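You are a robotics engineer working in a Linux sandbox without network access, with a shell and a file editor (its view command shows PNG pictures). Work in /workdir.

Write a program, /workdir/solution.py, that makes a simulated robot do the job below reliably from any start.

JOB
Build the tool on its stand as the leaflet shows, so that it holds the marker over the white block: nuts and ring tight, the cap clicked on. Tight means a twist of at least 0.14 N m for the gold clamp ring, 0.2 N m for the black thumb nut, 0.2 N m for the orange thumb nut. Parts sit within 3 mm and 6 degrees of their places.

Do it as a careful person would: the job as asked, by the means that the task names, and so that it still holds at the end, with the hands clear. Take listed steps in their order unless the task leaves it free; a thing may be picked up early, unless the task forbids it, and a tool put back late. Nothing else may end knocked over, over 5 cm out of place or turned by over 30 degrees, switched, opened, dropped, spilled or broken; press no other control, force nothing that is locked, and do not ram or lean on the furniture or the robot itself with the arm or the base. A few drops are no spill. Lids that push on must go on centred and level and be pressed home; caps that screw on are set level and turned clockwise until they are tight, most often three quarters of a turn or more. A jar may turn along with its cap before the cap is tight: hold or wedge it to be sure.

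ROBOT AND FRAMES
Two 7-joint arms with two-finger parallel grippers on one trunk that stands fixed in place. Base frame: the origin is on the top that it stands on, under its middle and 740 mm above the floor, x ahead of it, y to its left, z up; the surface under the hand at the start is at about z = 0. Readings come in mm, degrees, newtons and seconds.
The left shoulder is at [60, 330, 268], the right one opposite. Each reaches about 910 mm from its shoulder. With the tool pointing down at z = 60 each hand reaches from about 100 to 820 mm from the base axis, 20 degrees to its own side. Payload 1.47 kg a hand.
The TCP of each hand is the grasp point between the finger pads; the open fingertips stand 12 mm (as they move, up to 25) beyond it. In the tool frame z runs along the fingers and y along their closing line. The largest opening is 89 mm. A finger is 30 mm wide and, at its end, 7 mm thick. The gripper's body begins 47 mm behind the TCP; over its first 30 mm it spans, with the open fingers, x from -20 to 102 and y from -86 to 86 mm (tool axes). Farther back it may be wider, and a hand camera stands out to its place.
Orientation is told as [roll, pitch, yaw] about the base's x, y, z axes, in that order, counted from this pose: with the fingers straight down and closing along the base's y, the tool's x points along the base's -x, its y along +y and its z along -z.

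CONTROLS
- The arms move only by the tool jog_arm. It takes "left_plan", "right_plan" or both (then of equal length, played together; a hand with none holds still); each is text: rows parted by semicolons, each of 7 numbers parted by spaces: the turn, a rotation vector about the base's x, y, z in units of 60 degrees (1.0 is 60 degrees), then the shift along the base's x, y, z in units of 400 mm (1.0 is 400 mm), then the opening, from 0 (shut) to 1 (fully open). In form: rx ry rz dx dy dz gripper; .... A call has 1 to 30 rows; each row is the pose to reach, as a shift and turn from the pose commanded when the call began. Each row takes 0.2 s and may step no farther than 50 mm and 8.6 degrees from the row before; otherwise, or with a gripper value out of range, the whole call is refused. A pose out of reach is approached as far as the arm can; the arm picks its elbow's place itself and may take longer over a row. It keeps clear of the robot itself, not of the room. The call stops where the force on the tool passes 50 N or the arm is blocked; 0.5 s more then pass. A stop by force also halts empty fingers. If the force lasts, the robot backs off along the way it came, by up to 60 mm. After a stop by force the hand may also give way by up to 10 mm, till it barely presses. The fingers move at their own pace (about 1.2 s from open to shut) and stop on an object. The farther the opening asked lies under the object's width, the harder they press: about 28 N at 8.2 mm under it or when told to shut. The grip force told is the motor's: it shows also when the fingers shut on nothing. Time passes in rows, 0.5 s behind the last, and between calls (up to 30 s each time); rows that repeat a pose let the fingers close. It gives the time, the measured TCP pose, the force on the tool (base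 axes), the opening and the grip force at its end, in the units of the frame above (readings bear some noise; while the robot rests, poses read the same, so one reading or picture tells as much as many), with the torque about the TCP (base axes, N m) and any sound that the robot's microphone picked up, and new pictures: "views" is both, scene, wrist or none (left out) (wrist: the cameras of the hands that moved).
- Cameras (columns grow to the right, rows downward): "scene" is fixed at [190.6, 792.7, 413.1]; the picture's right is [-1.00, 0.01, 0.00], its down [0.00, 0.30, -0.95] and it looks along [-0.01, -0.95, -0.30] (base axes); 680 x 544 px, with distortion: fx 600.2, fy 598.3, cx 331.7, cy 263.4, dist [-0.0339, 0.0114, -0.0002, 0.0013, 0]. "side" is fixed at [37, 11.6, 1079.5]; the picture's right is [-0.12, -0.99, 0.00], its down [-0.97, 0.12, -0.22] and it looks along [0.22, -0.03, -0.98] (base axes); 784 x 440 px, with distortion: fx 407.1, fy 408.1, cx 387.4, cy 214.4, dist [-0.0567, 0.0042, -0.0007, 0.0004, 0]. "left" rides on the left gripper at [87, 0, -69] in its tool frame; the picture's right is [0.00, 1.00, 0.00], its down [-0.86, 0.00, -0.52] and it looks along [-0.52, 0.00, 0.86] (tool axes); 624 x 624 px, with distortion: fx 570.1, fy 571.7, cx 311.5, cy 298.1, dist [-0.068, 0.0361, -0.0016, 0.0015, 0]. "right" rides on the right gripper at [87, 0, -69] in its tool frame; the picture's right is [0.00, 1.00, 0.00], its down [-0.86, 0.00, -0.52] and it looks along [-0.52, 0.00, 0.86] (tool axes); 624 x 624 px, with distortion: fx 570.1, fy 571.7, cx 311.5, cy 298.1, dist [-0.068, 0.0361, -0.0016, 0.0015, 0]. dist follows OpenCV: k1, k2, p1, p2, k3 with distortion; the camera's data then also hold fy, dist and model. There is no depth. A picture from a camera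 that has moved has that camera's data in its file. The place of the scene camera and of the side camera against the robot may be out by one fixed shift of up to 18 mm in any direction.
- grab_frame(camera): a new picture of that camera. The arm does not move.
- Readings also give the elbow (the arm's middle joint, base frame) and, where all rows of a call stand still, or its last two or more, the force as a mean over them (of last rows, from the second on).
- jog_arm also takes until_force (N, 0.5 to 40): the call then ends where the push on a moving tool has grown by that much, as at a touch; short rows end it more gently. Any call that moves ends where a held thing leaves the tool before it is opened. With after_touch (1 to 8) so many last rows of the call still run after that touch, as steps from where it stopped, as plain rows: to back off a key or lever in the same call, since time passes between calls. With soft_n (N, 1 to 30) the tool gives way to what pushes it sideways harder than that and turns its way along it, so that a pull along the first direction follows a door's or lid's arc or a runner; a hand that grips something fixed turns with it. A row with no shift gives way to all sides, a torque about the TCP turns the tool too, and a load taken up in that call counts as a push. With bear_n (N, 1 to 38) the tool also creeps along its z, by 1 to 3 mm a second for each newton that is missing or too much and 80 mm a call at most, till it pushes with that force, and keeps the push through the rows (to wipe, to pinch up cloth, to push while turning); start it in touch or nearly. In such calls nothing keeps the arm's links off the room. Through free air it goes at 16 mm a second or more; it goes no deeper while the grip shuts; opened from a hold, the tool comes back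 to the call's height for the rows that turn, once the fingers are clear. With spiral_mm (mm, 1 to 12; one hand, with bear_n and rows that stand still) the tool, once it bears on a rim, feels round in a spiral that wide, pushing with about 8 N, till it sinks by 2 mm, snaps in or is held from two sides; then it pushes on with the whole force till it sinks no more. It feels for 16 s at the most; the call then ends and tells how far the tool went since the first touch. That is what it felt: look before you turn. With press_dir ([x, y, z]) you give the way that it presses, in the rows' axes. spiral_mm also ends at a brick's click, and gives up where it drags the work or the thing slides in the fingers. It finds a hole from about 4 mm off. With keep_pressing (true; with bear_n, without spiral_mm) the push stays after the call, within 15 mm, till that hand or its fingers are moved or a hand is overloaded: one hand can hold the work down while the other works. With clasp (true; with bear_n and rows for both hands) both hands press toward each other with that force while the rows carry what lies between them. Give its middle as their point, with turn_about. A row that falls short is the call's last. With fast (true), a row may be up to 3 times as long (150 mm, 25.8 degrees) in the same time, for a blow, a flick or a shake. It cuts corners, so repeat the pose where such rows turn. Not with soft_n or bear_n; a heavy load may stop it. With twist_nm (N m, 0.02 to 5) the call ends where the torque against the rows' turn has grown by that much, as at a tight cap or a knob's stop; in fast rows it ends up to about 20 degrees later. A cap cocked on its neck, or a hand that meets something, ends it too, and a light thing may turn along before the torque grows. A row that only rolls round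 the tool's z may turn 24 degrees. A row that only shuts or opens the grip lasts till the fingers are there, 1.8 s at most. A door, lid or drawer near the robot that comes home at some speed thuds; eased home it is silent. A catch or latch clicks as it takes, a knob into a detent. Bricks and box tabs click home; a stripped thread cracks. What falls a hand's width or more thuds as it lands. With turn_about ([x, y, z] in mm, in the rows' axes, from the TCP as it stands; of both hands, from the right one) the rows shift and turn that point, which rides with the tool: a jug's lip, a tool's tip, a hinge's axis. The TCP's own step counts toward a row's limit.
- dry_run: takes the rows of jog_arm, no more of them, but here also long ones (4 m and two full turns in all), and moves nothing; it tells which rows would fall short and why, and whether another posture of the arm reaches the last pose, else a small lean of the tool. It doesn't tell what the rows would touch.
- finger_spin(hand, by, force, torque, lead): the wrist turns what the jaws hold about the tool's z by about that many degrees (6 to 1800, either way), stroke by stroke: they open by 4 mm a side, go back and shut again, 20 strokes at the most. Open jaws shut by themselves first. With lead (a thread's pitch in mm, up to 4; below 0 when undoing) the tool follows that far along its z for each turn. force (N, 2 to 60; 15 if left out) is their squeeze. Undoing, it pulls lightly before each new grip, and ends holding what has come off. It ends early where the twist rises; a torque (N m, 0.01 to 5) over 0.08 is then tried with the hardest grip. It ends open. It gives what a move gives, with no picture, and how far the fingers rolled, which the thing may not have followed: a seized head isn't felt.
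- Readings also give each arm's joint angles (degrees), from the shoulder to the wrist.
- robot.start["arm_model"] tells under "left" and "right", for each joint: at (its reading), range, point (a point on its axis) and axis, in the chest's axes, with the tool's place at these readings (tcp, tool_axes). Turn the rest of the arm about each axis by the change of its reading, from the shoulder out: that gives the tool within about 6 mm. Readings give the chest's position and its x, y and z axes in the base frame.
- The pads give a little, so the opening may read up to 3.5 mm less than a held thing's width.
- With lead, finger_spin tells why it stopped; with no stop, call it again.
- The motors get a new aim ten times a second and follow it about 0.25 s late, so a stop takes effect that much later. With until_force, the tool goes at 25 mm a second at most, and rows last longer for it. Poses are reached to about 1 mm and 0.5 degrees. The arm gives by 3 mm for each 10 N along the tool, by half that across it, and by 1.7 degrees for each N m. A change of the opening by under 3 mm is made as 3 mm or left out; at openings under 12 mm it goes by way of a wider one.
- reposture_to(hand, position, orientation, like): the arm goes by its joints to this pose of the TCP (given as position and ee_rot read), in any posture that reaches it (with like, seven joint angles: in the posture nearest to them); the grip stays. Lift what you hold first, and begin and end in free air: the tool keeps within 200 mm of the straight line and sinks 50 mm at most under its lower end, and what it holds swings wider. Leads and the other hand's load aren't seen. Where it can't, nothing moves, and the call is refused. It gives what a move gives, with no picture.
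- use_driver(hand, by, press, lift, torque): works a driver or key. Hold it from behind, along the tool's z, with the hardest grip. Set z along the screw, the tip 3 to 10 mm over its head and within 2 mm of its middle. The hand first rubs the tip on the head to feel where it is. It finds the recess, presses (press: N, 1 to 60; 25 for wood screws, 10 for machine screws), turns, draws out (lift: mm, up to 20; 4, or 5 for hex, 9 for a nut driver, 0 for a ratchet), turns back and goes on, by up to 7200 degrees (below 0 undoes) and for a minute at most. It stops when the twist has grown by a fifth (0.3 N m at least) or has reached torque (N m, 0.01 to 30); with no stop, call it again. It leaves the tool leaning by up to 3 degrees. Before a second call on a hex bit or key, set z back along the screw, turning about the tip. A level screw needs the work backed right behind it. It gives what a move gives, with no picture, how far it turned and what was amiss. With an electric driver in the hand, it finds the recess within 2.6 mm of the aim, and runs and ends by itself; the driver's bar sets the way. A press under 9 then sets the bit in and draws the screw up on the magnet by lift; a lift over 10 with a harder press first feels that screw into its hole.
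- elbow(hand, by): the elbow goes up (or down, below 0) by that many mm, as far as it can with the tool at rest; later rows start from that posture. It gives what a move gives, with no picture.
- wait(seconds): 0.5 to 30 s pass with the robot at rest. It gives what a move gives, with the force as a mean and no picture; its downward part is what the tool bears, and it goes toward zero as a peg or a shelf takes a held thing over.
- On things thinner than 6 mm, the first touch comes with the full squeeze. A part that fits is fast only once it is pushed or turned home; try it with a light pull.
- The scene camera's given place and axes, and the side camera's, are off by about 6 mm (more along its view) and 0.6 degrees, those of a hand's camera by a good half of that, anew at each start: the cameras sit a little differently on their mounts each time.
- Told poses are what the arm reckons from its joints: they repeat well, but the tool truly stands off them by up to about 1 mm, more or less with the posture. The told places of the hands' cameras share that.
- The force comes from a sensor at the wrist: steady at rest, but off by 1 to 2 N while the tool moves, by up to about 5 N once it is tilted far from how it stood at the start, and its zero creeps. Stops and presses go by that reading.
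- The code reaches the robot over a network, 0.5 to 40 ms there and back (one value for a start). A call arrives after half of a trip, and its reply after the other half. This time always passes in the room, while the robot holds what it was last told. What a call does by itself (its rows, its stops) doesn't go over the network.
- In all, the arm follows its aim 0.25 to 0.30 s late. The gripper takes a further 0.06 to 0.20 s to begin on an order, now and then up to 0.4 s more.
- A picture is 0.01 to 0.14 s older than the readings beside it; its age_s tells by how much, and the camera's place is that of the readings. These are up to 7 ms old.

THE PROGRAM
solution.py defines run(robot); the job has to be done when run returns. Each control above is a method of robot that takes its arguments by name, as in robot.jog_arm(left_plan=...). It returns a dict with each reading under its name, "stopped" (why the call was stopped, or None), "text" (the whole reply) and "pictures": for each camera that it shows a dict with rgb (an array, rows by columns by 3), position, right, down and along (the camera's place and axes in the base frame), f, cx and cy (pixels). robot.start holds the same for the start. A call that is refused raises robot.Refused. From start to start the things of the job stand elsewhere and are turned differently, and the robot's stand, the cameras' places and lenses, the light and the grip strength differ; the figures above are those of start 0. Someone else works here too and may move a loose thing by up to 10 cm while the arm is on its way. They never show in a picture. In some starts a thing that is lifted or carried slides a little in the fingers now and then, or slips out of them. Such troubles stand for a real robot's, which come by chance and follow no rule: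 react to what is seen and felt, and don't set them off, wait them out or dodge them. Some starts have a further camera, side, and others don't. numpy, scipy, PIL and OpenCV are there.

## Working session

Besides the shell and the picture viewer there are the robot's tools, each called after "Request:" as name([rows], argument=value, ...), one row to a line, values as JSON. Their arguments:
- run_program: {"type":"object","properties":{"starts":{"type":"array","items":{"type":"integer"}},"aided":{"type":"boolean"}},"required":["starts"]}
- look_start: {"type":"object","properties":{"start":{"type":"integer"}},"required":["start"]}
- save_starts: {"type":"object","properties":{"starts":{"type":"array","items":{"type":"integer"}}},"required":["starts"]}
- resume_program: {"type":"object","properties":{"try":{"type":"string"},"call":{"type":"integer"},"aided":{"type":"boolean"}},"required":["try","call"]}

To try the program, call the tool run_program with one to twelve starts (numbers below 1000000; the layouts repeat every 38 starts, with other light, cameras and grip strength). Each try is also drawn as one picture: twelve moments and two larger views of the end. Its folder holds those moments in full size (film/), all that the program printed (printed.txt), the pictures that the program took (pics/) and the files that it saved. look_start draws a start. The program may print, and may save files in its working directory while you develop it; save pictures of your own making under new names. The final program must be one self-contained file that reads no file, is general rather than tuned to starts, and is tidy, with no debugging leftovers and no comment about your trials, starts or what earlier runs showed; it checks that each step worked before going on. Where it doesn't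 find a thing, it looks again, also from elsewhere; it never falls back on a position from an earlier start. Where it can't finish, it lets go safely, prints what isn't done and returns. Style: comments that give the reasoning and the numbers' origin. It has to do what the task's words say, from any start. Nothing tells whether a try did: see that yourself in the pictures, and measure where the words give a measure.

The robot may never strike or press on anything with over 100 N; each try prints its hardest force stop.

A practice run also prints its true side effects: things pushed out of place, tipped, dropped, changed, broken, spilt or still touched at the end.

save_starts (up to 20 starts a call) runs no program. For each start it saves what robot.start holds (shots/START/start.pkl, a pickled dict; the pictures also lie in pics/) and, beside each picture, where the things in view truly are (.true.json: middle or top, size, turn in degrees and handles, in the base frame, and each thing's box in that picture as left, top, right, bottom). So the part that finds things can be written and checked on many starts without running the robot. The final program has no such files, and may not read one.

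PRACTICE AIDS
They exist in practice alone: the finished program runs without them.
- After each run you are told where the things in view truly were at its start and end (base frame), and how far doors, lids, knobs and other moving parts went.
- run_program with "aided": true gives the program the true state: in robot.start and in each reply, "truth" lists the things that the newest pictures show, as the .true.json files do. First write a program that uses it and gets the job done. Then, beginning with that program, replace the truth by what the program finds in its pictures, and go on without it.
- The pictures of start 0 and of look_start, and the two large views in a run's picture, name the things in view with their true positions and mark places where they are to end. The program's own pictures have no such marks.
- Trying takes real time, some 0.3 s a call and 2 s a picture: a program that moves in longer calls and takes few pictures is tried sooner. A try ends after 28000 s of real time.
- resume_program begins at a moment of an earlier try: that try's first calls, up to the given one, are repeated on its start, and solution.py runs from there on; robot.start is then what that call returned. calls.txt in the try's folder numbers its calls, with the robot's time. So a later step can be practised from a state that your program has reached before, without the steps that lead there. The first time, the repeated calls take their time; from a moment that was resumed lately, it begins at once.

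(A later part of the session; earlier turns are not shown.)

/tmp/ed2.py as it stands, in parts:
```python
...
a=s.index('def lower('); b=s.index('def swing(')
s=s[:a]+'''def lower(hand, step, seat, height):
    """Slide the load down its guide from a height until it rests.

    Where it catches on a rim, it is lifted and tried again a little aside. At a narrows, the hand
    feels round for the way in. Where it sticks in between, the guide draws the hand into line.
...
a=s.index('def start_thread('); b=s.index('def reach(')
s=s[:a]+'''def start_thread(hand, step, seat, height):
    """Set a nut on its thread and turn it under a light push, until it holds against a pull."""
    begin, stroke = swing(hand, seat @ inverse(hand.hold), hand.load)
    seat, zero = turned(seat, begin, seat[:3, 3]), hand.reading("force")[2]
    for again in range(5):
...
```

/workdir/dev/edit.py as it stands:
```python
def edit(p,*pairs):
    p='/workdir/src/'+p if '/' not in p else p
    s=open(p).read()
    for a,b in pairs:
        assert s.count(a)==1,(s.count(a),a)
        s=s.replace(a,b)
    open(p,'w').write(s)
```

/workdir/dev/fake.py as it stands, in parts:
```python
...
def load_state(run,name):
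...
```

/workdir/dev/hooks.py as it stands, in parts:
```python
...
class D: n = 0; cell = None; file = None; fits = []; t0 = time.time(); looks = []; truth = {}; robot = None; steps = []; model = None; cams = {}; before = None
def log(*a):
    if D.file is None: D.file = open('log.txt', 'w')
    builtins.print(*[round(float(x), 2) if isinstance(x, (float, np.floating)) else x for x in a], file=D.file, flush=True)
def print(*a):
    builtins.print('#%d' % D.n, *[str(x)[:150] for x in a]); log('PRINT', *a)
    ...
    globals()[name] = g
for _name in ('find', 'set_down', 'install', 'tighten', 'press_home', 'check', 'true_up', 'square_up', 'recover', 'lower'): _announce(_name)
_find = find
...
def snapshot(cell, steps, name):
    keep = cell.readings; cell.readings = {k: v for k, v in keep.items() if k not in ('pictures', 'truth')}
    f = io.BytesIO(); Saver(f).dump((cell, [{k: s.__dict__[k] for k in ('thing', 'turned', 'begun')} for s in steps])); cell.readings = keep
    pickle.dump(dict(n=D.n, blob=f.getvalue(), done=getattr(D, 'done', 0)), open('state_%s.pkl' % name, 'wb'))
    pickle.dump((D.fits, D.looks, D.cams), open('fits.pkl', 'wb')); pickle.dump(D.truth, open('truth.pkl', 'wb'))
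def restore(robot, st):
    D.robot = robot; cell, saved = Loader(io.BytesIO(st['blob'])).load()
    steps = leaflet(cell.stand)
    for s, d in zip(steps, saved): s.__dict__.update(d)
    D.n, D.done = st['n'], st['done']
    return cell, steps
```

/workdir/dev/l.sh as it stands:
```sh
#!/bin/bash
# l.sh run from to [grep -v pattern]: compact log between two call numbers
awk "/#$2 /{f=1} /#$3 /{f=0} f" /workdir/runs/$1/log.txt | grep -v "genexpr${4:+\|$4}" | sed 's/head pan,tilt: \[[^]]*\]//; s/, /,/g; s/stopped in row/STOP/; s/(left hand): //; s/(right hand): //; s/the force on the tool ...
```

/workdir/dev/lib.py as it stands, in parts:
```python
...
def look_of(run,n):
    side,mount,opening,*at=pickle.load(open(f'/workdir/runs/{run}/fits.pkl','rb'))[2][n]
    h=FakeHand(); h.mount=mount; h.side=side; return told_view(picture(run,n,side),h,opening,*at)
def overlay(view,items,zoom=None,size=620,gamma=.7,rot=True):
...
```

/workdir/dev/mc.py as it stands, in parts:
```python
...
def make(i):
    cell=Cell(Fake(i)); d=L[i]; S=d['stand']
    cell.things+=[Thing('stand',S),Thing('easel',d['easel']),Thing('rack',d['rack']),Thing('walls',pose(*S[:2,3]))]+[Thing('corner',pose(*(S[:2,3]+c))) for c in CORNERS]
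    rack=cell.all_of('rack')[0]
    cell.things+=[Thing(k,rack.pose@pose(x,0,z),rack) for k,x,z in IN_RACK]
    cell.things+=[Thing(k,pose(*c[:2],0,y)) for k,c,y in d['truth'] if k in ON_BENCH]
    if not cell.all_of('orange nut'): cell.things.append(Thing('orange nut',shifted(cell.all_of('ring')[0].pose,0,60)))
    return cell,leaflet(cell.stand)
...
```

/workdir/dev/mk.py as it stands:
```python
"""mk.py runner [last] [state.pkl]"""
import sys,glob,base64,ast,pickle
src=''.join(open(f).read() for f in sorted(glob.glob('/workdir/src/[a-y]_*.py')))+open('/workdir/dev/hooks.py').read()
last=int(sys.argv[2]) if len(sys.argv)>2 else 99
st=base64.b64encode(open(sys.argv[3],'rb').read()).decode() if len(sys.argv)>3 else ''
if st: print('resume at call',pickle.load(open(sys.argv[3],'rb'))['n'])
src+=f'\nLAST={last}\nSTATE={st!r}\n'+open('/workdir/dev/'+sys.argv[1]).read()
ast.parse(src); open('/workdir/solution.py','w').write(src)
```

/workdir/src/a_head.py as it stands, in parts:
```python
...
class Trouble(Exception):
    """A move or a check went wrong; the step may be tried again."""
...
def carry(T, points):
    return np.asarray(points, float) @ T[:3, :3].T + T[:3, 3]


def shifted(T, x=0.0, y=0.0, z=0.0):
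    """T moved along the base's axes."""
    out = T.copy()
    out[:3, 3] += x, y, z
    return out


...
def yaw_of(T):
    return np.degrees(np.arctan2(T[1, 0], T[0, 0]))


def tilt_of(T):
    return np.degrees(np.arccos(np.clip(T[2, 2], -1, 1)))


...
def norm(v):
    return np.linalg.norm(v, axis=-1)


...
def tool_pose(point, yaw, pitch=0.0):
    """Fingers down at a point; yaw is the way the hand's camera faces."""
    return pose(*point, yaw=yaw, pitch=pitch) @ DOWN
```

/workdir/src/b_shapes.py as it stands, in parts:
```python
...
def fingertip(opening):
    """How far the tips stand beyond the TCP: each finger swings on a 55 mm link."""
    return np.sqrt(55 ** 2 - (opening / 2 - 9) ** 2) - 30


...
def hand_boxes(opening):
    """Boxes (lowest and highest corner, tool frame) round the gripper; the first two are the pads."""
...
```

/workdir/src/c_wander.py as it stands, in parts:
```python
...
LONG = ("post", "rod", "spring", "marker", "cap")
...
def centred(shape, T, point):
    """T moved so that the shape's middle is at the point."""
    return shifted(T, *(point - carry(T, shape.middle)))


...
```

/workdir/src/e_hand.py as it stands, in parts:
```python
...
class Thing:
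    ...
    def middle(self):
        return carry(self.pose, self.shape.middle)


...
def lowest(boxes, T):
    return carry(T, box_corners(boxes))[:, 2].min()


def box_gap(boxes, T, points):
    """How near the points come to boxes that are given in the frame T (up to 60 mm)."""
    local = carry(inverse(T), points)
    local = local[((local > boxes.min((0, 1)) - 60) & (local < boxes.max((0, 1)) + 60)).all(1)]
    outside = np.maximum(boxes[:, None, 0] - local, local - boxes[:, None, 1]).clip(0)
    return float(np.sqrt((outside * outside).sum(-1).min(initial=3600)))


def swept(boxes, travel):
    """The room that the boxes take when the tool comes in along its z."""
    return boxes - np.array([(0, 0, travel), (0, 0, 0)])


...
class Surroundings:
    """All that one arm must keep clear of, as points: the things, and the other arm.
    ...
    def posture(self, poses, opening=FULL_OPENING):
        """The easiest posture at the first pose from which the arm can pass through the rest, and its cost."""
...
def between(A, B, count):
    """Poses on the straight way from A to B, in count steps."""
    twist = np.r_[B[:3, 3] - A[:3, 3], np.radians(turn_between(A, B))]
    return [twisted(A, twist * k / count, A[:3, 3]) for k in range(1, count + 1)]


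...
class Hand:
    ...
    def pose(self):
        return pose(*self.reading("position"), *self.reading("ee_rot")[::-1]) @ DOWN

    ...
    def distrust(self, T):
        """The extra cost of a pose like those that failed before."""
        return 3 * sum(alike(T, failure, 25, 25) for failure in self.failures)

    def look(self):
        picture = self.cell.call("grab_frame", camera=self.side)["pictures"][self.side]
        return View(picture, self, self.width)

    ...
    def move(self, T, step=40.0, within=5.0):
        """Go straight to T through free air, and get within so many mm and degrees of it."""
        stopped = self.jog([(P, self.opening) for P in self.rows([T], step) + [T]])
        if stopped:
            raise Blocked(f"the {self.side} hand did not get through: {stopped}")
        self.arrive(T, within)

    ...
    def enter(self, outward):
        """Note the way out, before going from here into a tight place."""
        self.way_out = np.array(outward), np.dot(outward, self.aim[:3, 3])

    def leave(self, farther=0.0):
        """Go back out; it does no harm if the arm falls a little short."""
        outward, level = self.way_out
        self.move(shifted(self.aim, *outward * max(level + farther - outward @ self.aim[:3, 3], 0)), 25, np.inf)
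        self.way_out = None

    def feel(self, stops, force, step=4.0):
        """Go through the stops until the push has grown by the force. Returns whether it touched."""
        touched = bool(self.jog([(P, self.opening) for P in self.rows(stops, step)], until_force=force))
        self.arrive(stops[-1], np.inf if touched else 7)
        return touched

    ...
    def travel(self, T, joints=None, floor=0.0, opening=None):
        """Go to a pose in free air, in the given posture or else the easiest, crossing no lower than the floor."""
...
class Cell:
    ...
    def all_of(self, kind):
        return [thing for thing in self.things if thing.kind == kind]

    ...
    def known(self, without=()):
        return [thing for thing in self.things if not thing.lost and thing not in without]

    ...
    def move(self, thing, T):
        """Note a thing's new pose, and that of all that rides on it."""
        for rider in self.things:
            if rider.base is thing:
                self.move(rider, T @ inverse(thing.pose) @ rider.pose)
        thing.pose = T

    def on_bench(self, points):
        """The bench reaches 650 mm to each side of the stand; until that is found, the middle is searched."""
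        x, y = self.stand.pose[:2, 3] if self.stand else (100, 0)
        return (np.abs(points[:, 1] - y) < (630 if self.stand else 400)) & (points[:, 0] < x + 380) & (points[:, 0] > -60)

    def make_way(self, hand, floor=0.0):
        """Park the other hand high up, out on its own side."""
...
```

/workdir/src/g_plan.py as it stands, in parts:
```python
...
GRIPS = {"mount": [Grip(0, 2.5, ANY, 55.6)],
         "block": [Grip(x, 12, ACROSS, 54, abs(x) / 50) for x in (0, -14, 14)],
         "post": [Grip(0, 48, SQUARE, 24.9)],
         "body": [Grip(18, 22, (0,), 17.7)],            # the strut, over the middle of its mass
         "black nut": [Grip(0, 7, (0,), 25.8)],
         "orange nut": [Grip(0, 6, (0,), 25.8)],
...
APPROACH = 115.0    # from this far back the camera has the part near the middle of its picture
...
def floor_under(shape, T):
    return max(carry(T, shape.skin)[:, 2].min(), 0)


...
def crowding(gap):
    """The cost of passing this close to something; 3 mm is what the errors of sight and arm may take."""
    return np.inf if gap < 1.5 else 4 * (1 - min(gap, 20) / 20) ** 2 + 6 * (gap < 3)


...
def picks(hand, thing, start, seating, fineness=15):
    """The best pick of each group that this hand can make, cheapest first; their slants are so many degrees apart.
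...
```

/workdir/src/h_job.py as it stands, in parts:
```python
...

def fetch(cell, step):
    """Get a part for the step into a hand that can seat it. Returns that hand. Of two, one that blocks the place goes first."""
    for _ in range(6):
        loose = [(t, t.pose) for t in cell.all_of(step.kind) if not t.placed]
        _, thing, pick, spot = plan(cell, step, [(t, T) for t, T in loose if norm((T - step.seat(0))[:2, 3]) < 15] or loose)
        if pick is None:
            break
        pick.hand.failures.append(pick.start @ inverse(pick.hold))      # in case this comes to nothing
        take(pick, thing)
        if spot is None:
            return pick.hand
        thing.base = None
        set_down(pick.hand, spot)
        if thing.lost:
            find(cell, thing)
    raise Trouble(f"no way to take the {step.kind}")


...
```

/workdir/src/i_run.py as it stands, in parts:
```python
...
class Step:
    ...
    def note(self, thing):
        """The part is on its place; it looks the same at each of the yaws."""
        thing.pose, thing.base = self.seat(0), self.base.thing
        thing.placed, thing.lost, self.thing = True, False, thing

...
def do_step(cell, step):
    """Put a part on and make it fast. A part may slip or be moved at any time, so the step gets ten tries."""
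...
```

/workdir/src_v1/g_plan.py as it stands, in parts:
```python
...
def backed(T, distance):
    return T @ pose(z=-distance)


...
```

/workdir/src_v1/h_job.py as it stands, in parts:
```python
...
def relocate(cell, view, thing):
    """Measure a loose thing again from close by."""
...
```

```bash
cd /workdir && grep -n "^LONG\|^DISCS\|^BROAD\|^EITHER_END\|^def centred" -A1 src/*.py | cut -c1-170 | head -20; cat > /tmp/ed.py <<'EOF'
import sys; sys.path.insert(0,'/workdir/dev')
from edit import edit
s=open('/workdir/src/g_plan.py').read()
s+='''

def pushes(hand, thing):
    """Ways to push a lying part along by its end with shut fingers, as (cost, first tool pose, last tool pose).

    The fingertips pass 2 mm over the floor, and at least to the part's axis. The more room it has afterwards, the better.
    """
    shape, floor, boxes = thing.shape, floor_under(thing.shape, thing.pose), hand_boxes(0)
    around, radius = Surroundings(hand, [thing], later=True, floor=floor), GRIPS[thing.kind][0].width / 2
    for end, yaw, lean in itertools.product((-1, 1), (90, 270), (0, 15, 30)):
        along = -end * thing.pose[:3, 2]
        line = pose(*(thing.middle - along * shape.middle[2])[:2], floor, np.degrees(np.arctan2(along[1], along[0])))
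        T = line @ pose(x=-18, pitch=-lean) @ tool_pose((0, 0, fingertip(0)), yaw)
        T = shifted(T, z=floor + 2 - lowest(boxes, T))
        gap, T = max(((around.gap(swept(boxes, APPROACH), P), P) for aside in np.linspace(-15, 15, 9)
                      for P in [T @ pose(x=aside)]), key=lambda option: min(option[0], 3 + radius) - norm((option[1] - T)[:3, 3]) / 9)
        for veer, length in itertools.product((0, -20, 20), (30, 60, 90)) if gap > 1.5 else ():
            shift = line[:3, :3] @ carry(pose(yaw=veer), (length, 0, 0))
            last = shifted(T, *shift + 10 * along * (1, 1, 0))
            tightest = min(gap, around.gap(swept(boxes, APPROACH), last), *(around.gap(boxes, P) for P in between(T, last, 6)))
            rooms = [around.gap(shape.bounds, P) for P in between(thing.pose, shifted(thing.pose, *shift), 6)]
            if min(rooms) >= min(around.gap(shape.bounds, thing.pose), 3) - 2 and hand.cell.on_bench(last[None, :3, 3])[0]:
                # The marker's nib is not to be pushed on if its other end will do.
                yield (crowding(tightest) / 2 - min(rooms[-1], 20) / 2 - length / 90 + lean / 30 + hand.distrust(T)
                       + 5 * (thing.kind == "marker" and end < 0)), T, last


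def plan_push(cell, things):
    """The best push for one of these parts, as (hand, thing, first and last tool pose, posture), or None."""
    options = [(*push, hand, thing) for thing in things if thing.kind in LONG and tilt_of(thing.pose) > 60
               for hand in cell.hands for push in pushes(hand, thing)]
    best = np.inf, None
    for cost, T, last, hand, thing in sorted(options, key=lambda option: option[0]):
        if cost < best[0]:
            strain, joints = Surroundings(hand, [thing], later=True).posture([backed(T, APPROACH), T, last], 0)
            best = min(best, (cost + strain, (hand, thing, T, last, joints)), key=lambda option: option[0])
    return best[1]
'''
open('/workdir/src/g_plan.py','w').write(s)
EOF
cp src/g_plan.py /tmp/g_plan_053.py; cp src/h_job.py /tmp/h_job_053.py; cp src/i_run.py /tmp/i_run_053.py; python /tmp/ed.py
cat > dev/mc3.py <<'EOF'
"""long parts that have rolled up against a wall"""
from mc import *
from multiprocessing import Pool
def flush(cell,thing,rng):
    shape=thing.shape; r=GRIPS[thing.kind][0].width/2; half=shape.middle[2]
    pts=np.concatenate([carry(t.pose,t.shape.skin) for t in cell.known(without=[thing])])
    while True:
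        w=rng.choice(['rack','rack','easel','easel','stand']); W=cell.all_of(w)[0].pose; side=rng.choice([-1,1])
        if w=='rack': F=W@pose(rng.uniform(-115,115),side*(29.9+r+.2))
        elif w=='stand': F=W@pose(rng.uniform(-154,154),side*(59.2+r+.2))
        else: F=W@pose(-r-.2,rng.uniform(-214,214),0,90)
        if norm(F[:2,3]-thing.middle[:2])>220: continue
        T=centred(shape,pose(yaw=yaw_of(F)+rng.choice([0,180])+rng.normal()*1,pitch=90),np.r_[F[:2,3],r])
        others=np.concatenate([carry(t.pose,t.shape.skin) for t in cell.known(without=[thing,cell.all_of(w)[0]])])
        if box_gap(shape.bounds,T,others)>1: return w,T
def one(a):
    i,k=a; cell,steps=make(i); rng=np.random.default_rng(i*100+k+int(os.environ.get('SEED',0)))
    for step in steps[:k]: step.note([t for t in cell.all_of(step.kind) if not t.placed][0])
    step=steps[k]; thing=[t for t in cell.all_of(step.kind) if not t.placed][0]
    w,thing.pose=flush(cell,thing,rng); thing.base=None; out=[f'{i} {k} {step.kind} {w} {P(thing.pose)}']
    for n in range(4):
        t0=time.time()
        ok=any(picks(h,thing,thing.pose,False,f) for f in (15,5) for h in cell.hands)
        if ok: out.append('OK'); break
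        t0=time.time(); p=plan_push(cell,[thing])
        if p is None: out.append('NOPUSH'); break
        hand,_,T,last,q=p; d=(last-T)[:3,3]; d=d*(1-10/norm(d)); thing.pose=shifted(thing.pose,*d); hand.failures.append(T)
        out.append('%s%.0f/t%.0f(%.0fs)'%(hand.side[0],norm(d),180-tilt_of(T),time.time()-t0))
    else: out.append('STUCK')
    return ' '.join(out)
if __name__=='__main__':
    todo=[(i,k) for i in range(int(sys.argv[1]),int(sys.argv[2])) for k in (7,8,10,11,14,16)]
    for r in Pool(2).imap(one,todo): print(r,flush=True)
EOF
time OMP_NUM_THREADS=1 timeout 300 python dev/mc3.py 0 6
```

```text
src/c_wander.py:75:LONG = ("post", "rod", "spring", "marker", "cap")
src/c_wander.py:76:DISCS = ("black nut", "orange nut", "ring")
src/c_wander.py:77:BROAD = ("mount", "block", "body", "carriage", "plate")
src/c_wander.py:78:EITHER_END = ("post", "rod", "spring")
src/c_wander.py-79-
--
src/c_wander.py:121:def centred(shape, T, point):
src/c_wander.py-122-    """T moved so that the shape's middle is at the point."""
0 7 rod stand [351.7 -233.8 3.0 y71.6 t90.0] OK
0 8 rod rack [390.5 -444.5 3.0 y90.0 t90.0] r59/t0(4s) OK
0 10 spring rack [389.0 -418.7 5.2 y-90.0 t90.0] r59/t30(4s) r30/t0(4s) OK
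0 11 spring rack [389.3 -347.5 5.2 y71.6 t90.0] r89/t0(3s) OK
0 14 marker rack [465.3 -239.3 6.1 y-90.0 t90.0] r89/t0(2s) OK
0 16 cap rack [463.7 -197.7 7.7 y-135.0 t90.0] OK
1 7 rod rack [456.4 -154.5 3.0 y56.3 t90.0] l59/t0(2s) l30/t0(3s) OK
1 8 rod rack [459.4 -95.2 3.0 y-45.0 t90.0] l89/t0(2s) l30/t15(5s) r30/t0(4s) r30/t0(5s) STUCK
1 10 spring rack [460.6 -95.8 5.2 y-90.0 t90.0] l89/t0(3s) l30/t15(4s) OK
1 11 spring rack [454.5 -202.9 5.2 y-45.0 t90.0] OK
1 14 marker rack [468.2 30.0 6.1 y-90.0 t90.0] OK
1 16 cap rack [383.6 -170.8 7.7 y-97.1 t90.0] l89/t0(4s) OK
2 7 rod rack [359.6 -16.1 3.0 y71.6 t90.0] l59/t0(3s) r30/t0(4s) OK
2 8 rod stand [353.0 132.5 3.0 y90.0 t90.0] r89/t0(5s) OK
2 10 spring rack [423.4 -46.4 5.2 y56.3 t90.0] r59/t15(2s) OK
real	5m0.025s
user	0m0.298s
sys	0m0.047s
```

```bash
cd /workdir && pkill -f mc3.py; cat > /tmp/ed.py <<'EOF'
import sys; sys.path.insert(0,'/workdir/dev')
from edit import edit
edit('/workdir/src/h_job.py',
('''def fetch(cell, step):
''','''def push_out(hand, thing, T, last, joints):
    """A part that has rolled up against a wall leaves no room for a finger behind it, so it is pushed to a better place."""
    hand.cell.make_way(hand)
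    hand.failures.append(T)
    hand.travel(backed(T, APPROACH), joints, opening=0)
    hand.enter(-T[:3, 2])
    before = thing.middle
    relocate(hand.cell, hand.look(), thing, 0.5)
    T, last = (shifted(P, *(thing.middle - before)[:2]) for P in (T, last))
    hand.move(backed(T, 30))
    if hand.feel([T], 4, step=2):
        raise Trouble(f"the fingers met something on the way to the {thing.kind}")
    thing.lost = True
    hand.feel([last], 5)
    thing.pose = shifted(thing.pose, *(hand.pose - T)[:2, 3])
    hand.leave()


def fetch(cell, step):
'''),
('''        if pick is None:
            break
        pick.hand''','''        if pick is None:
            push = plan_push(cell, [t for t, _ in loose])
            if push:
                push_out(*push)
            break
        pick.hand'''),
('''    raise Trouble(f"no way to take the {step.kind}")
''','''    raise Trouble(f"no way to take the {step.kind} where it lay")
'''))
EOF
python /tmp/ed.py; sed -n '/^class Arm/,/def tool/p' src/d_arm.py
```

```text
class Arm:
    """One arm's joints, as robot.start["arm_model"] tells them."""

    def __init__(self, model, chest):
        self.at, self.limits = np.array(model["at"]), np.array(model["range"])
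        self.axes = np.array(model["axis"]) @ chest[:3, :3].T
        self.axes /= norm(self.axes)[:, None]
        self.points = carry(chest, model["point"])
        home = np.eye(4)
        home[:3, :3] = Rotation.from_matrix(np.transpose(model["tool_axes"])).as_matrix()
        home[:3, 3] = model["tcp"]
        self.home = chest @ home
        self.shoulder, upper, elbow, wrist, _, flange = self.points[1:]
        knuckle = flange - 97 * self.home[:3, 2]
        # Balls round the links: the joint that each rides behind, its middle and its radius.
        housing = self.shoulder + 65 * self.axes[1] * self.axes[0, 2]
        balls = ([(1, p, 55) for p in (housing, housing + 0.3 * (upper - self.shoulder))]
                 + [(2, p, 58) for p in np.linspace(self.shoulder, upper, 5)[1:]] + [(3, elbow, 75)]
                 + [(3, p, r) for p, r in zip(np.linspace(elbow, wrist, 7)[1:], (85, 75, 62, 55, 55, 58))]
                 + [(5, knuckle, 52), (5, flange, 45)])
        self.ball_joint, self.ball_middle, self.ball_radius = (np.array(column) for column in zip(*balls))

    def links(self, joints):
        """How each link has moved from the model's own posture, for an array of postures."""
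        angles = np.radians(joints - self.at)
        moves, total = [], np.eye(4)
        for k in range(7):
            step = np.zeros(angles.shape[:-1] + (4, 4))
            step[..., :3, :3] = turning(self.axes[k], angles[..., k])
            step[..., :3, 3] = self.points[k] - step[..., :3, :3] @ self.points[k]
            step[..., 3, 3] = 1
            total = total @ step
            moves.append(total)
        return np.stack(moves, -3)

    def tool(self, joints):
```

Request:
save_starts(starts=[103])

```text
shots/103: start.pkl, pics/000_scene.true.json, pics/000_right.true.json, pics/000_left.true.json, pics/000_side.true.json
```

```bash
cd /workdir && sed -i "s/'square_up', 'recover'/'square_up', 'push_out', 'recover'/" dev/hooks.py && cat dev/r1.py && python dev/mk.py r1.py 0
```

```text
def run(robot):
    steps = []; D.robot = robot; D.done = 0
    try:
        if STATE:
            cell, steps = restore(robot, pickle.loads(base64.b64decode(STATE)))
        else:
            cell = Cell(robot); Survey(cell).run()
            steps = leaflet(cell.stand)
            for t in cell.things: log(t.kind, P(t.pose), 'LOST' * t.lost)
        D.steps = steps
        for k, step in list(enumerate(steps))[D.done:LAST]:
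            snapshot(cell, steps, k); log('STEP', k, step.kind, 'at call', D.n)
            do_step(cell, step); D.done = k + 1
        print('built')
    except Exception as e:
        log(traceback.format_exc()); print('ENDED at step %d' % D.done, repr(e))
    if steps: snapshot(cell, steps, 'end')
    for h in cell.hands:
        log(h.side, h.mount[:3, 3], turn_between(np.eye(4), h.mount))
        if D.done == 17: cell.make_way(h)
```

Request:
run_program(starts=[103])

```text
start 103: the program ran to its end; ended at 136 s after 48 calls; force stops 0; side effects: none; picture: runs/055_start103/film.png
truly, at the start (base frame, mm): block mount middle [181.0, -394.0, 17.0], turned -144.0 degrees; white sample block middle [129.0, -198.0, 21.0], turned 103.0 degrees; profile post middle [319.0, 172.0, 38.0], turned -64.0 degrees; profile post middle [403.0, -100.0, 38.0], turned -11.0 degrees; tool body middle [133.0, 166.0, 54.0], turned 104.0 degrees; guide rod middle [420.0, -220.0, 52.0], turned -98.0 degrees; coil spring middle [411.0, -294.0, 37.0], turned -98.0 degrees; guide rod middle [414.0, -260.0, 52.0], turned -98.0 degrees; coil spring middle [406.0, -328.0, 37.0], turned -98.0 degrees; marker carriage middle [279.0, -355.0, 18.0], turned -84.0 degrees; green spring plate middle [245.0, -584.0, 6.0], turned -82.0 degrees; tracing marker middle [395.0, -403.0, 84.0], turned -98.0 degrees; black thumb nut middle [426.0, 29.0, 8.0], turned -27.0 degrees; black thumb nut middle [420.0, -37.0, 8.0], turned -138.0 degrees; orange thumb nut middle [525.0, 204.0, 8.0], turned 144.0 degrees; gold clamp ring middle [358.0, -506.0, 8.0], turned 93.0 degrees
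truly, at the end (base frame, mm): block mount middle [181.0, -394.0, 17.0], turned -144.0 degrees; white sample block middle [129.0, -198.0, 21.0], turned 103.0 degrees; profile post middle [319.0, 172.0, 38.0], turned -64.0 degrees; profile post middle [403.0, -100.0, 38.0], turned -11.0 degrees; tool body middle [133.0, 166.0, 54.0], turned 104.0 degrees; guide rod middle [420.0, -220.0, 52.0], turned -98.0 degrees; coil spring middle [411.0, -294.0, 37.0], turned -98.0 degrees; guide rod middle [414.0, -260.0, 52.0], turned -98.0 degrees; coil spring middle [406.0, -328.0, 37.0], turned -98.0 degrees; marker carriage middle [279.0, -355.0, 18.0], turned -84.0 degrees; green spring plate middle [245.0, -584.0, 6.0], turned -82.0 degrees; tracing marker middle [395.0, -403.0, 84.0], turned -98.0 degrees; black thumb nut middle [426.0, 29.0, 8.0], turned -27.0 degrees; black thumb nut middle [420.0, -37.0, 8.0], turned -138.0 degrees; orange thumb nut middle [525.0, 204.0, 8.0], turned 144.0 degrees; gold clamp ring middle [358.0, -506.0, 8.0], turned 93.0 degrees
#48 built
```

```bash
cd /workdir && cat > dev/r4.py <<'EOF'

def run(robot):
    D.robot = robot
    cell, steps = restore(robot, pickle.loads(base64.b64decode(STATE)))
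    cell.readings = robot.start; D.n = 613; D.steps = steps
    for h in cell.hands:
        h.aim, h.opening = h.pose, h.width
    for s in steps[:11]:
        ts = [t for t in cell.all_of(s.kind) if not t.placed]
        s.note(ts[-1])
    sp = [t for t in cell.all_of('spring') if not t.placed][0]
    sp.pose, sp.base, sp.lost = pose(470, -280, 0), None, True
    D.done = 11
    try:
        for k, step in list(enumerate(steps))[D.done:LAST]:
            snapshot(cell, steps, k); log('STEP', k, step.kind, 'at call', D.n)
            do_step(cell, step); D.done = k + 1
        print('built')
    except Exception as e:
        log(traceback.format_exc()); print('ENDED at step %d' % D.done, repr(e))
    snapshot(cell, steps, 'end')
EOF
python dev/mk.py r4.py 12 runs/055_start103/state_end.pkl; grep "easel\|rack\|stand" runs/055_start103/log.txt | grep -v fit | tail -3
```

```text
resume at call 48
stand [289.9 -65.2 -0.0 y-90.0 t0.0] 
easel [498.9 -102.4 -0.0 y-5.6 t0.0] 
rack [407.3 -313.6 -0.0 y-98.1 t0.0] 
```

Request:
resume_program(try="runs/053_start103", call=613)

```text
start 103: the program ran to its end; ended at 1507 s after 179 calls; force stops 0; side effects: none; picture: runs/056_start103/film.png
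truly, at the start (base frame, mm): block mount middle [181.0, -394.0, 17.0], turned -144.0 degrees; white sample block middle [129.0, -198.0, 21.0], turned 103.0 degrees; profile post middle [319.0, 172.0, 38.0], turned -64.0 degrees; profile post middle [403.0, -100.0, 38.0], turned -11.0 degrees; tool body middle [133.0, 166.0, 54.0], turned 104.0 degrees; guide rod middle [420.0, -220.0, 52.0], turned -98.0 degrees; coil spring middle [411.0, -294.0, 37.0], turned -98.0 degrees; guide rod middle [414.0, -260.0, 52.0], turned -98.0 degrees; coil spring middle [406.0, -328.0, 37.0], turned -98.0 degrees; marker carriage middle [279.0, -355.0, 18.0], turned -84.0 degrees; green spring plate middle [245.0, -584.0, 6.0], turned -82.0 degrees; tracing marker middle [395.0, -403.0, 84.0], turned -98.0 degrees; black thumb nut middle [426.0, 29.0, 8.0], turned -27.0 degrees; black thumb nut middle [420.0, -37.0, 8.0], turned -138.0 degrees; orange thumb nut middle [525.0, 204.0, 8.0], turned 144.0 degrees; gold clamp ring middle [358.0, -506.0, 8.0], turned 93.0 degrees
truly, at the end (base frame, mm): block mount middle [290.0, -150.0, 29.0], turned 90.0 degrees; white sample block middle [290.0, -150.0, 57.0], turned -90.0 degrees; profile post middle [291.0, -5.0, 49.0], turned 0.0 degrees; profile post middle [291.0, 50.0, 49.0], turned -180.0 degrees; tool body middle [290.0, -35.0, 141.0], turned -90.0 degrees; guide rod middle [277.0, -114.0, 138.0], turned 45.0 degrees; coil spring middle [479.0, -244.0, 5.0], turned -8.0 degrees; guide rod middle [305.0, -113.0, 138.0], turned 105.0 degrees; coil spring middle [276.0, -113.0, 158.0], turned 63.0 degrees; marker carriage middle [292.0, -139.0, 129.0], turned -90.0 degrees; green spring plate middle [245.0, -584.0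, 6.0], turned -82.0 degrees; tracing marker middle [395.0, -403.0, 84.0], turned -98.0 degrees; black thumb nut middle [290.0, 50.0, 108.0], turned -161.0 degrees; black thumb nut middle [290.0, -5.0, 108.0], turned -53.0 degrees; orange thumb nut middle [525.0, 204.0, 8.0], turned 144.0 degrees; gold clamp ring middle [358.0, -506.0, 8.0], turned 93.0 degrees
#621 found spring [479.2 -255.5 5.2 y-94.8 t90.0]
#629 no way to take the spring where it lay
#792 ENDED at step 11 Trouble("the spring can't be found")
```

```bash
cd /workdir; W=200 dev/l.sh 056_start103 614 660 | cut -c1-200 | head -90; tail -12 runs/056_start103/log.txt | cut -c1-200
```

```text
  #614 t1158/1602 jog r 2  [84.0,-598.3,460.0] [0.0,0.2,164.9] F [-1.0,-0.7,0.5] w 88.8 0.1
  #615 t1160/1604 rep r 1  [358.1,-523.6,343.7] [-0.2,-0.2,-127.1] F [-0.8,-0.5,0.8] w 88.8 0.1
  #616 t1162/1606 rep r 1  [430.2,-211.7,214.1] [-0.1,-0.1,-59.9] F [-1.2,-0.6,0.5] w 88.8 0.1
  #617 look right
  #618 t1166/1611 rep r 1  [470.5,-358.6,214.4] [-0.1,0.0,90.0] F [-1.3,-0.4,0.7] w 88.8 0.0
  #619 look right
  #620 t1168/1615 rep r 1  [474.4,-279.7,229.4] [-0.2,20.0,-180.0] F [-0.9,-0.5,0.6] w 88.8 0.1
  #621 look right
    leads [(0.24,[480.0,-265.0,5.0],3)]
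    best_pose spring [ 410.11 -293.77   37.  ] 0.03 [438.3 -300.5 2.6 y-6.2 t89.4]
    best_pose spring [ 480. -265.    5.] 0.41 [479.2 -255.5 2.9 y-81.1 t86.5]
    polish settle spring 0.39 [479.2 -255.4 5.2 y-95.0 t90.0] -> [479.2 -255.5 5.2 y-94.8 t90.0]
  FOUND spring [479.2 -255.5 5.2 y-94.8 t90.0] middle [ 477.81 -272.42    5.2 ] 
  PLAN spring cost inf (31.0s)
 > push_out spring
  #622 t1200/1670 jog r 2  [474.4,-279.9,229.0] [-0.2,19.9,180.0] F [-1.0,-0.3,0.4] w 0.0 20.9
  #623 t1204/1674 rep r 1  [457.5,-342.2,142.3] [14.9,0.1,-4.6] F [-1.3,-0.7,0.6] w 0.0 21.1
  #624 t1205/1674 jog r 2  [457.3,-342.2,138.3] [14.9,0.1,-4.6] F [-0.9,-0.7,0.6] w 0.0 20.4
  #625 look right
    polish relocate spring 0.39 [479.2 -255.5 5.2 y-94.8 t90.0] -> [477.8 -255.1 5.2 y-93.8 t90.0]
  #626 t1207/1676 jog r 4  [457.4,-319.9,55.9] [15.0,0.2,-5.0] F [-1.0,-0.5,0.5] w 0.0 20.8
  #627 t1210/1679 jog r 16 {'until_force': 4} [457.9,-312.0,26.9] [15.0,0.1,-5.0] F [-0.9,-0.5,0.6] w 0.0 21.4
  #628 t1213/1681 jog r 10 {'until_force': 5} [461.9,-272.2,27.0] [15.0,0.1,-4.9] F [-0.9,-0.4,0.4] w 0.0 20.8
  #629 t1215/1684 jog r 7  [459.0,-304.9,148.0] [15.0,0.1,-5.0] F [-0.8,-0.3,0.5] w 0.0 21.1
PRINT no way to take the spring where it lay
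 > recover
 > find spring
  #630 t1218/1686 jog r 2  [459.1,-304.7,148.7] [15.0,0.1,-4.9] F [-0.8,-0.4,0.4] w 88.4 0.1
  #631 t1224/1691 rep r 1  [412.2,-192.8,214.9] [0.0,0.2,-29.9] F [-0.6,-0.5,0.4] w 88.4 0.0
  #632 look right
  #633 t1230/1696 rep r 1  [441.3,-301.0,214.6] [0.1,-0.1,59.8] F [-0.7,-0.7,0.6] w 88.4 0.1
  #634 look right
  #635 t1234/1700 rep r 1  [520.3,-163.0,214.5] [0.1,-0.1,-120.1] F [-0.9,-0.7,0.5] w 88.4 0.0
  #636 look right
    leads [(0.13,[480.0,-237.0,5.0],1)]
  #637 t1237/1703 rep r 1  [371.5,-59.7,214.6] [0.1,-0.2,-29.8] F [-0.8,-0.6,0.4] w 88.4 0.1
  #638 look right
    leads [(0.13,[475.0,-245.0,8.0],1)]
  #639 t1239/1706 jog r 4  [371.4,-60.1,334.6] [0.1,-0.1,-30.0] F [-1.0,-0.7,0.4] w 88.4 0.1
  #640 t1244/1710 rep r 1  [591.1,-368.5,334.3] [-0.1,0.1,60.0] F [-1.0,-0.9,0.3] w 88.4 0.0
  #641 t1245/1711 jog r 4  [590.5,-367.7,213.6] [0.0,0.2,60.1] F [-0.5,-0.4,0.6] w 88.4 0.0
  #642 look right
    leads [(0.15,[480.0,-255.0,8.0],1)]
  #643 t1247/1714 jog r 4  [590.4,-367.2,334.0] [-0.2,0.1,60.1] F [-0.8,-0.7,0.7] w 88.4 0.0
  #644 t1253/1718 rep r 1  [551.2,-99.5,333.6] [0.0,0.0,0.0] F [-0.9,-0.6,0.6] w 88.4 0.0
  #645 t1254/1719 jog r 4  [550.9,-99.8,214.3] [0.0,0.0,-0.1] F [-0.9,-0.6,0.4] w 88.4 0.0
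  #646 look right
    leads [(0.17,[480.0,-230.0,8.0],1)]
  #647 t1258/1724 rep r 1  [416.1,-296.8,275.1] [0.0,-0.3,-135.0] F [-0.6,-0.5,0.6] w 88.4 0.1
  #648 t1260/1726 rep r 1  [250.3,-378.9,214.5] [-0.2,0.0,89.8] F [-0.7,-0.6,0.5] w 88.4 0.1
  #649 look right
    leads []
  #650 t1263/1729 rep r 1  [318.6,-140.1,214.5] [0.0,0.2,150.1] F [-0.6,-0.5,0.6] w 88.4 0.1
  #651 look right
    leads []
  #652 t1266/1733 rep r 1  [439.0,-580.2,214.4] [0.1,-0.2,90.1] F [-0.9,-0.4,0.5] w 88.4 0.0
  #653 look right
    leads [(0.15,[480.0,-255.0,8.0],1)]
  #654 t1271/1738 rep r 1  [591.1,-432.6,214.6] [-0.1,-0.1,-59.9] F [-1.0,-0.5,0.7] w 88.4 0.0
  #655 look right
    leads []
  #656 t1274/1741 jog r 5  [591.5,-432.9,374.9] [-0.1,0.0,-60.0] F [-1.1,-0.4,0.3] w 88.4 0.0
  #657 t1278/1743 rep r 1  [458.8,100.3,374.7] [0.2,0.2,179.9] F [-0.7,-0.4,0.6] w 88.4 0.0
  #658 t1280/1744 jog r 6  [518.7,99.6,213.9] [0.2,0.1,179.9] F [-0.9,-0.3,0.7] w 88.4 0.1
  #659 look right
    leads []
    ~~~~^^^^^^^^^^^^^
  File "solution.py", line 2898, in find
    _find(cell, thing); log('  FOUND', thing.kind, P(thing.pose), 'middle', thing.middle, 'in rack' * bool(thing.base)); builtins.print('#%d found' % D.n, thing.kind, P(thing.pose))
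    ~~~~~^^^^^^^^^^^^^
  File "solution.py", line 2892, in g
    log(' >', name, *[getattr(x, 'kind', '') for x in a if hasattr(x, 'kind')]); return f(*a, **k)
                                                                                        ~^^^^^^^^^
  File "solution.py", line 1895, in find
    raise Trouble(f"the {thing.kind} can't be found")
<run_path>.Trouble: the spring can't be found

PRINT ENDED at step 11 Trouble("the spring can't be found")
```

```bash
cd /workdir && sed -n 1,202p src/c_wander.py; sed -n '/^def stations_round/,/^def /p' src/f_survey.py
```

```text
# ---------------------------------------------------------------- things in any pose

class Clues:
    """The edges in a view that the known things don't account for, when a kind of thing is sought near a point."""

    def __init__(self, view, known, kind, near):
        self.view, self.kind, self.blurs = view, kind, {}
        self.mask = view.open_mask.copy()
        for thing in known:
            # A part may lie on the stand or the rack, so their tops are left open.
            flat = thing.kind in ("stand", "rack")
            for skin in thing.shape.skins[flat:]:
                self.cover(carry(thing.pose, skin))
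            if flat:
                pixels, depth = view.project(carry(thing.pose, thing.shape.rows[:, :3]))
                for pixel, far in zip(pixels[depth > 40], depth[depth > 40]):
                    cv2.circle(self.mask, pixel.astype(int), int(2.8 * view.focal[0] / far) + 1, 0, -1)
        self.field = (view.gold_field(4.5 * self.scale(near)) if kind == "spring" else view.field) * self.mask

    def cover(self, points):
        pixels, depth = self.view.project(points)
        if (depth > 40).sum() > 2:
            outline = cv2.convexHull(pixels[depth > 40].astype(np.int32))
            cv2.fillConvexPoly(self.mask, outline, 0)
            cv2.polylines(self.mask, [outline], True, 0, 9)

    def scale(self, point):
        """Pixels to the millimetre at a point."""
        return self.view.focal[0] / max(self.view.project(point)[1], 40)

    def at(self, image, points):
        """An image's values at the points; 0 outside the picture."""
        pixels = self.view.project(points)[0]
        column, row = pixels.clip(0, self.view.size - 1).astype(int).T
        return image[row, column] * self.view.inside(pixels)

    def blurred(self, pixels):
        """The field spread by so many pixels, as two channels; a clear edge keeps the length 1."""
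        key = round(max(pixels, 1) * 2) / 2
        if key not in self.blurs:
            field = cv2.GaussianBlur(np.dstack([self.field.real, self.field.imag]), (0, 0), key) * (0.5 + key)
            self.blurs[key] = (field / np.maximum(norm(field), 1)[..., None]).astype(np.float32)
        return self.blurs[key]

    def strangeness(self, points):
        """How much unexplained edge lies within 5 mm or so of each point, at half its worth where
        the colour is wrong; and whether the view shows the point."""
        spread = 5 * self.view.focal[0] / self.view.eye[2]
        tint = coloured_like(self.view, self.kind, self.view.smooth) * self.mask
        edges, tint, free = (self.at(cv2.GaussianBlur(image.astype(np.float32), (0, 0), spread), points)
                             for image in (np.abs(self.field), tint, self.mask))
        return edges / (free + 0.1) * np.minimum(0.5 + 3 * tint, 1) * (free > 0.3), free > 0.3

    def drawing(self, shape, T):
        """The shape's edges that face this view at the pose T: points (own frame), and strokes that add up to 1."""
        eye = carry(inverse(T), self.view.eye)
        points = shape.outline(eye)
        keep = ~blocked(shape.solids, points, eye)
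        world = carry(T, points[keep])
        step = self.view.project(world + shape.edges[keep, 3:6] @ T[:3, :3].T)[0] - self.view.project(world)[0]
        weight = shape.edges[keep, 7] * norm(step) + 1e-9
        return points[keep], -np.exp(2j * np.arctan2(step[:, 1], step[:, 0])) * weight / weight.sum()

    def agreement(self, drawing, poses, blur):
        """How well the picture bears a drawing out (0 to 1) at each of some nearly equal poses."""
        points, strokes = drawing
        world = points @ poses[:, :3, :3].swapaxes(1, 2) + poses[:, None, :3, 3]
        field = cv2.remap(self.blurred(blur * self.scale(world[0, 0])), self.view.project(world)[0].astype(np.float32),
                          None, cv2.INTER_LINEAR)
        return field[..., 0] @ strokes.real + field[..., 1] @ strokes.imag


LONG = ("post", "rod", "spring", "marker", "cap")
DISCS = ("black nut", "orange nut", "ring")
BROAD = ("mount", "block", "body", "carriage", "plate")
EITHER_END = ("post", "rod", "spring")


@functools.cache
def rests(kind):
    """The attitudes in which a thing can lie on a level top, upright first.

    A broad one lies on any face of its hull that has the middle of its mass over it, and not high over it.
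    """
    if kind not in BROAD:
        return [pose(pitch=pitch) for pitch in (0, 90, 180, 270)]
    corners, found = SHAPES[kind].corners, [pose()]
    faces = faces_of(np.concatenate(corners))
    centre = np.average([c.mean(0) for c in corners], 0, [ConvexHull(c).volume for c in corners])
    for height, x, y, z in sorted((-face @ np.r_[centre, 1], *-face[:3]) for face in faces):
        stable = height < 45 and (faces @ np.r_[centre - height * np.array([x, y, z]), 1]).max() < 0.05
        # The plate is the same either way up.
        if stable and all(rest[2, :3] @ (x, y, abs(z) if kind == "plate" else z) < 0.87 for rest in found):
            found.append(pose(pitch=np.degrees(np.arccos(z))) @ pose(yaw=np.degrees(np.arctan2(y, -x))))
    return found


def nearest_rest(kind, T):
    attitude = max(rests(kind), key=lambda attitude: attitude[2] @ T[2])
    return pose(yaw=yaw_of(T @ attitude.T)) @ attitude


def attitudes(kind, step):
    """The ways in which a fallen thing may be turned, about a step (degrees) apart.

    Long and round things may point anywhere; the broad ones come to rest on a face, or lean on an edge of their base.
    """
    if kind in BROAD:
        leans = [pose(pitch=lean) @ pose(yaw=way) for lean in (12, 24) for way in range(0, 360, 90)]
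        return [pose(yaw=yaw) @ attitude for attitude in rests(kind) + leans for yaw in np.arange(0, 360, step)]
    found = [pose(yaw=yaw) for yaw in range(15, 90, 15) if kind == "post"]
    for tilt in np.linspace(0, 180, 2 * round(90 / step) + 1):
        if tilt < 90.1 or kind not in EITHER_END:
            count = max(round(360 * np.sin(np.radians(tilt)) / step), 1)
            found += [pose(yaw=360 * k / count, pitch=tilt) for k in range(count)]
    return found


def centred(shape, T, point):
    """T moved so that the shape's middle is at the point."""
    return shifted(T, *(point - carry(T, shape.middle)))


def rough_poses(clues, kind, centre, count):
    """The likeliest poses near a point. For each attitude the drawing is slid over each view, and
    the scores are added up over a grid in space."""
    shape = SHAPES[kind]
    cell = max(1.0, shape.radius / 25)
    reach = int(min(shape.radius + 15, 55) / cell)
    size = fft.next_fast_len(2 * (reach + int(shape.radius / cell) + 2))
    across, up = np.arange(-reach, reach + 1) * cell, np.arange(max(centre[2] - 35, 2), centre[2] + 45, cell)
    grid = np.stack(np.meshgrid(centre[0] + across, centre[1] + across, up), -1).reshape(-1, 3)
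    plans = []
    for clue in clues:
        middle, pitch = clue.view.project(centre)[0], cell * clue.scale(centre)
        axis = (np.arange(size) - size // 2) * pitch
        pixels = (np.dstack(np.meshgrid(axis, axis)) + middle).astype(np.float32)
        field = cv2.remap(clue.blurred(0.9 * pitch), pixels, None, cv2.INTER_LINEAR)
        column, row = ((clue.view.project(grid)[0] - middle) / pitch + size // 2).round().clip(0, size - 1).astype(int).T
        plans.append((clue, middle, pitch, fft.fft2(field[..., 0] + 1j * field[..., 1]), row * size + column))
    found = []
    for attitude in attitudes(kind, np.degrees(3.2 * cell / shape.radius)):
        T, total = centred(shape, attitude, centre), 0
        for clue, middle, pitch, spectrum, index in plans:
            points, strokes = clue.drawing(shape, T)
            column, row = ((clue.view.project(carry(T, points))[0] - middle) / pitch).round().astype(int).T
            stamp = np.zeros((size, size), np.complex64)
            np.add.at(stamp, (row % size, column % size), strokes)
            total = total + fft.ifft2(spectrum * fft.fft2(stamp).conj()).real.ravel()[index]
        total[grid[:, 2] < centre[2] - carry(T, shape.skin)[:, 2].min() - 2 * cell] = -1     # sunk into the table
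        found.append((total.max(), centred(shape, T, grid[total.argmax()])))
    kept = []
    for _, T in sorted(found, key=lambda f: -f[0]):
        if len(kept) < count and not any(alike(T, other, 8 + shape.radius / 3, 20) for other in kept):
            kept.append(T)
    return kept


def likeness(clues, shape, T):
    """How well all the views bear a pose out (0 to 1). What is hidden in a view doesn't count against it;
    the square roots make a match in one view alone count for little."""
    roots = shown = 0
    for clue in clues:
        points, strokes = drawing = clue.drawing(shape, T)
        share = np.abs(strokes) @ clue.at(clue.mask, carry(T, points))
        roots += np.sqrt(share * max(clue.agreement(drawing, T[None], 0.7)[0], 0))
        shown += share
    return float(roots / max(shown, 0.7 * len(clues))) ** 2


def polish(clues, shape, T, free=(1, 1, 1, 1, 1, 1), blurs=(2, 1.4, 1, 0.7, 0.7)):
    """Climb to the pose that the views bear out best, by trials of shrinking size along and about
    the free ones of the base's axes. Returns its likeness and the pose."""
    trials = np.random.default_rng(0)
    for blur in blurs:
        drawings = [clue.drawing(shape, T) for clue in clues]
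        for size in (1.0, 0.5, 0.25):
            twists = trials.normal(size=(120, 6)) * (trials.random((120, 6)) < 0.6) * size * blur * free
            twists[0] = 0
            poses = np.tile(T, (120, 1, 1))
            poses[:, :3, :3] = Rotation.from_rotvec(twists[:, 3:] / shape.radius).as_matrix() @ T[:3, :3]
            poses[:, :3, 3] = carry(T, shape.middle) + twists[:, :3] - poses[:, :3, :3] @ shape.middle
            T = poses[sum(clue.agreement(drawing, poses, blur) for clue, drawing in zip(clues, drawings)).argmax()]
    return likeness(clues, shape, T), T


def best_pose(clues, kind, centre):
    """The pose near a point that fits a thing of this kind best, with its likeness.

    A broad thing looks much alike either way up, but then the wrong way is a few degrees off a stable rest,
    or sunk into the table.
    """
    def merit(score, T):
        off = np.degrees(np.arccos(min(nearest_rest(kind, T)[2] @ T[2], 1)))
        sunk = carry(T, SHAPES[kind].skin)[:, 2].min() < -5
        return score * (1 - min(off, 8) / 70 - 0.3 * sunk if kind in BROAD else 1)

    found = [polish(clues, SHAPES[kind], T) for T in rough_poses(clues, kind, centre, 8)]
    return max((f for f in found if any(right_colour(clue.view, kind, f[1]) for clue in clues)),
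               key=lambda f: merit(*f), default=(0.0, None))
def stations_round(hand, point):
    """Up to three tool poses, well apart, from which the hand's camera looks at a point; and their total cost."""
    around, options = Surroundings(hand, later=True), []
    for yaw, (distance, pitch, cost) in itertools.product(range(0, 360, 30), ((320, 0, 0), (320, 20, 1), (430, 10, 2))):
        T = tool_pose(point, yaw, pitch) @ pose(*(-CAMERA[:3, 3] - distance * CAMERA[:3, 2]))
        if around.tool_gap(T, FULL_OPENING) > 25:
            eye = carry(T, CAMERA[:3, 3])
            hidden = any(blocked(shape.solids, carry(inverse(at), [point]), carry(inverse(at), eye))[0]
                         for shape, at in hand.cell.solids())
            options.append((cost + 3 * hidden + around.posture([T])[0] + hand.distrust(T), yaw, T))
    chosen = []
    for cost, yaw, T in sorted(options, key=lambda option: option[0]):
        if cost < 8 and len(chosen) < 3 and all(abs(wrap(yaw - other)) > 70 for _, other, _ in chosen):
            chosen.append((cost, yaw, T))
    return sum(cost - 8 for cost, _, _ in chosen), [T for _, _, T in chosen]


def look_round(hands, point, count=3):
```

```bash
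cd /workdir && ls runs/056_start103/ | tr '\n' ' '; cat > /tmp/t.py <<'EOF'
import sys; sys.path.insert(0,'/workdir/dev')
from fake import *
cell,steps=load_state('056_start103','find613')
sp=[t for t in cell.all_of('spring') if not t.placed][0]
sp.pose=pose(479.2,-255.5,5.2,-94.8,90); sp.lost=False
h=cell.hands[1]
around=Surroundings(h,[sp],later=True); print('now',around.gap(sp.shape.bounds,sp.pose))
for c,T,last in sorted(pushes(h,sp),key=lambda o:o[0])[:14]: print('%.1f'%c,P(T),(last-T)[:3,3], 'gap %.1f'%around.gap(swept(hand_boxes(0),APPROACH),T))
ims=[]
for n in (632,634,636):
    v=look_of('056_start103',n); ims.append(overlay(v,[('easel',cell.all_of('easel')[0].pose),('rack',cell.all_of('rack')[0].pose)],size=500))
cv2.imwrite('/workdir/view/a.png',np.hstack(ims))
EOF
timeout 100 python /tmp/t.py
```

```text
calls.txt film film.png fits.pkl log.txt pics printed.txt solution.py state_11.pkl state_end.pkl state_find613.pkl state_find629.pkl truth.pkl now 0.0
1.1 [459.9 -306.1 26.3 y175.2 t180.0] [ 3.35 39.86  0.  ] gap 3.3
1.6 [459.4 -312.3 27.1 y175.2 t165.0] [ 3.35 39.86  0.  ] gap 3.2
2.1 [458.9 -318.1 26.3 y175.2 t150.0] [ 3.35 39.86  0.  ] gap 3.2
4.5 [459.4 -312.3 27.1 y175.2 t165.0] [ 5.86 69.75  0.  ] gap 3.2
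5.0 [458.9 -318.1 26.3 y175.2 t150.0] [ 5.86 69.75  0.  ] gap 3.2
inf [459.9 -306.1 26.3 y175.2 t180.0] [ 5.86 69.75  0.  ] gap 3.3
inf [459.9 -306.1 26.3 y175.2 t180.0] [ 8.37 99.65  0.  ] gap 3.3
inf [459.9 -306.1 26.3 y175.2 t180.0] [13.42 37.2   0.  ] gap 3.3
inf [459.9 -306.1 26.3 y175.2 t180.0] [26.   64.43  0.  ] gap 3.3
inf [459.9 -306.1 26.3 y175.2 t180.0] [38.59 91.66  0.  ] gap 3.3
inf [459.9 -306.1 26.3 y175.2 t180.0] [-7.03 38.92  0.  ] gap 3.3
inf [459.9 -306.1 26.3 y175.2 t180.0] [-14.89  67.87   0.  ] gap 3.3
inf [459.9 -306.1 26.3 y175.2 t180.0] [-22.76  96.82   0.  ] gap 3.3
inf [459.4 -312.3 27.1 y175.2 t165.0] [ 8.37 99.65  0.  ] gap 3.2
```

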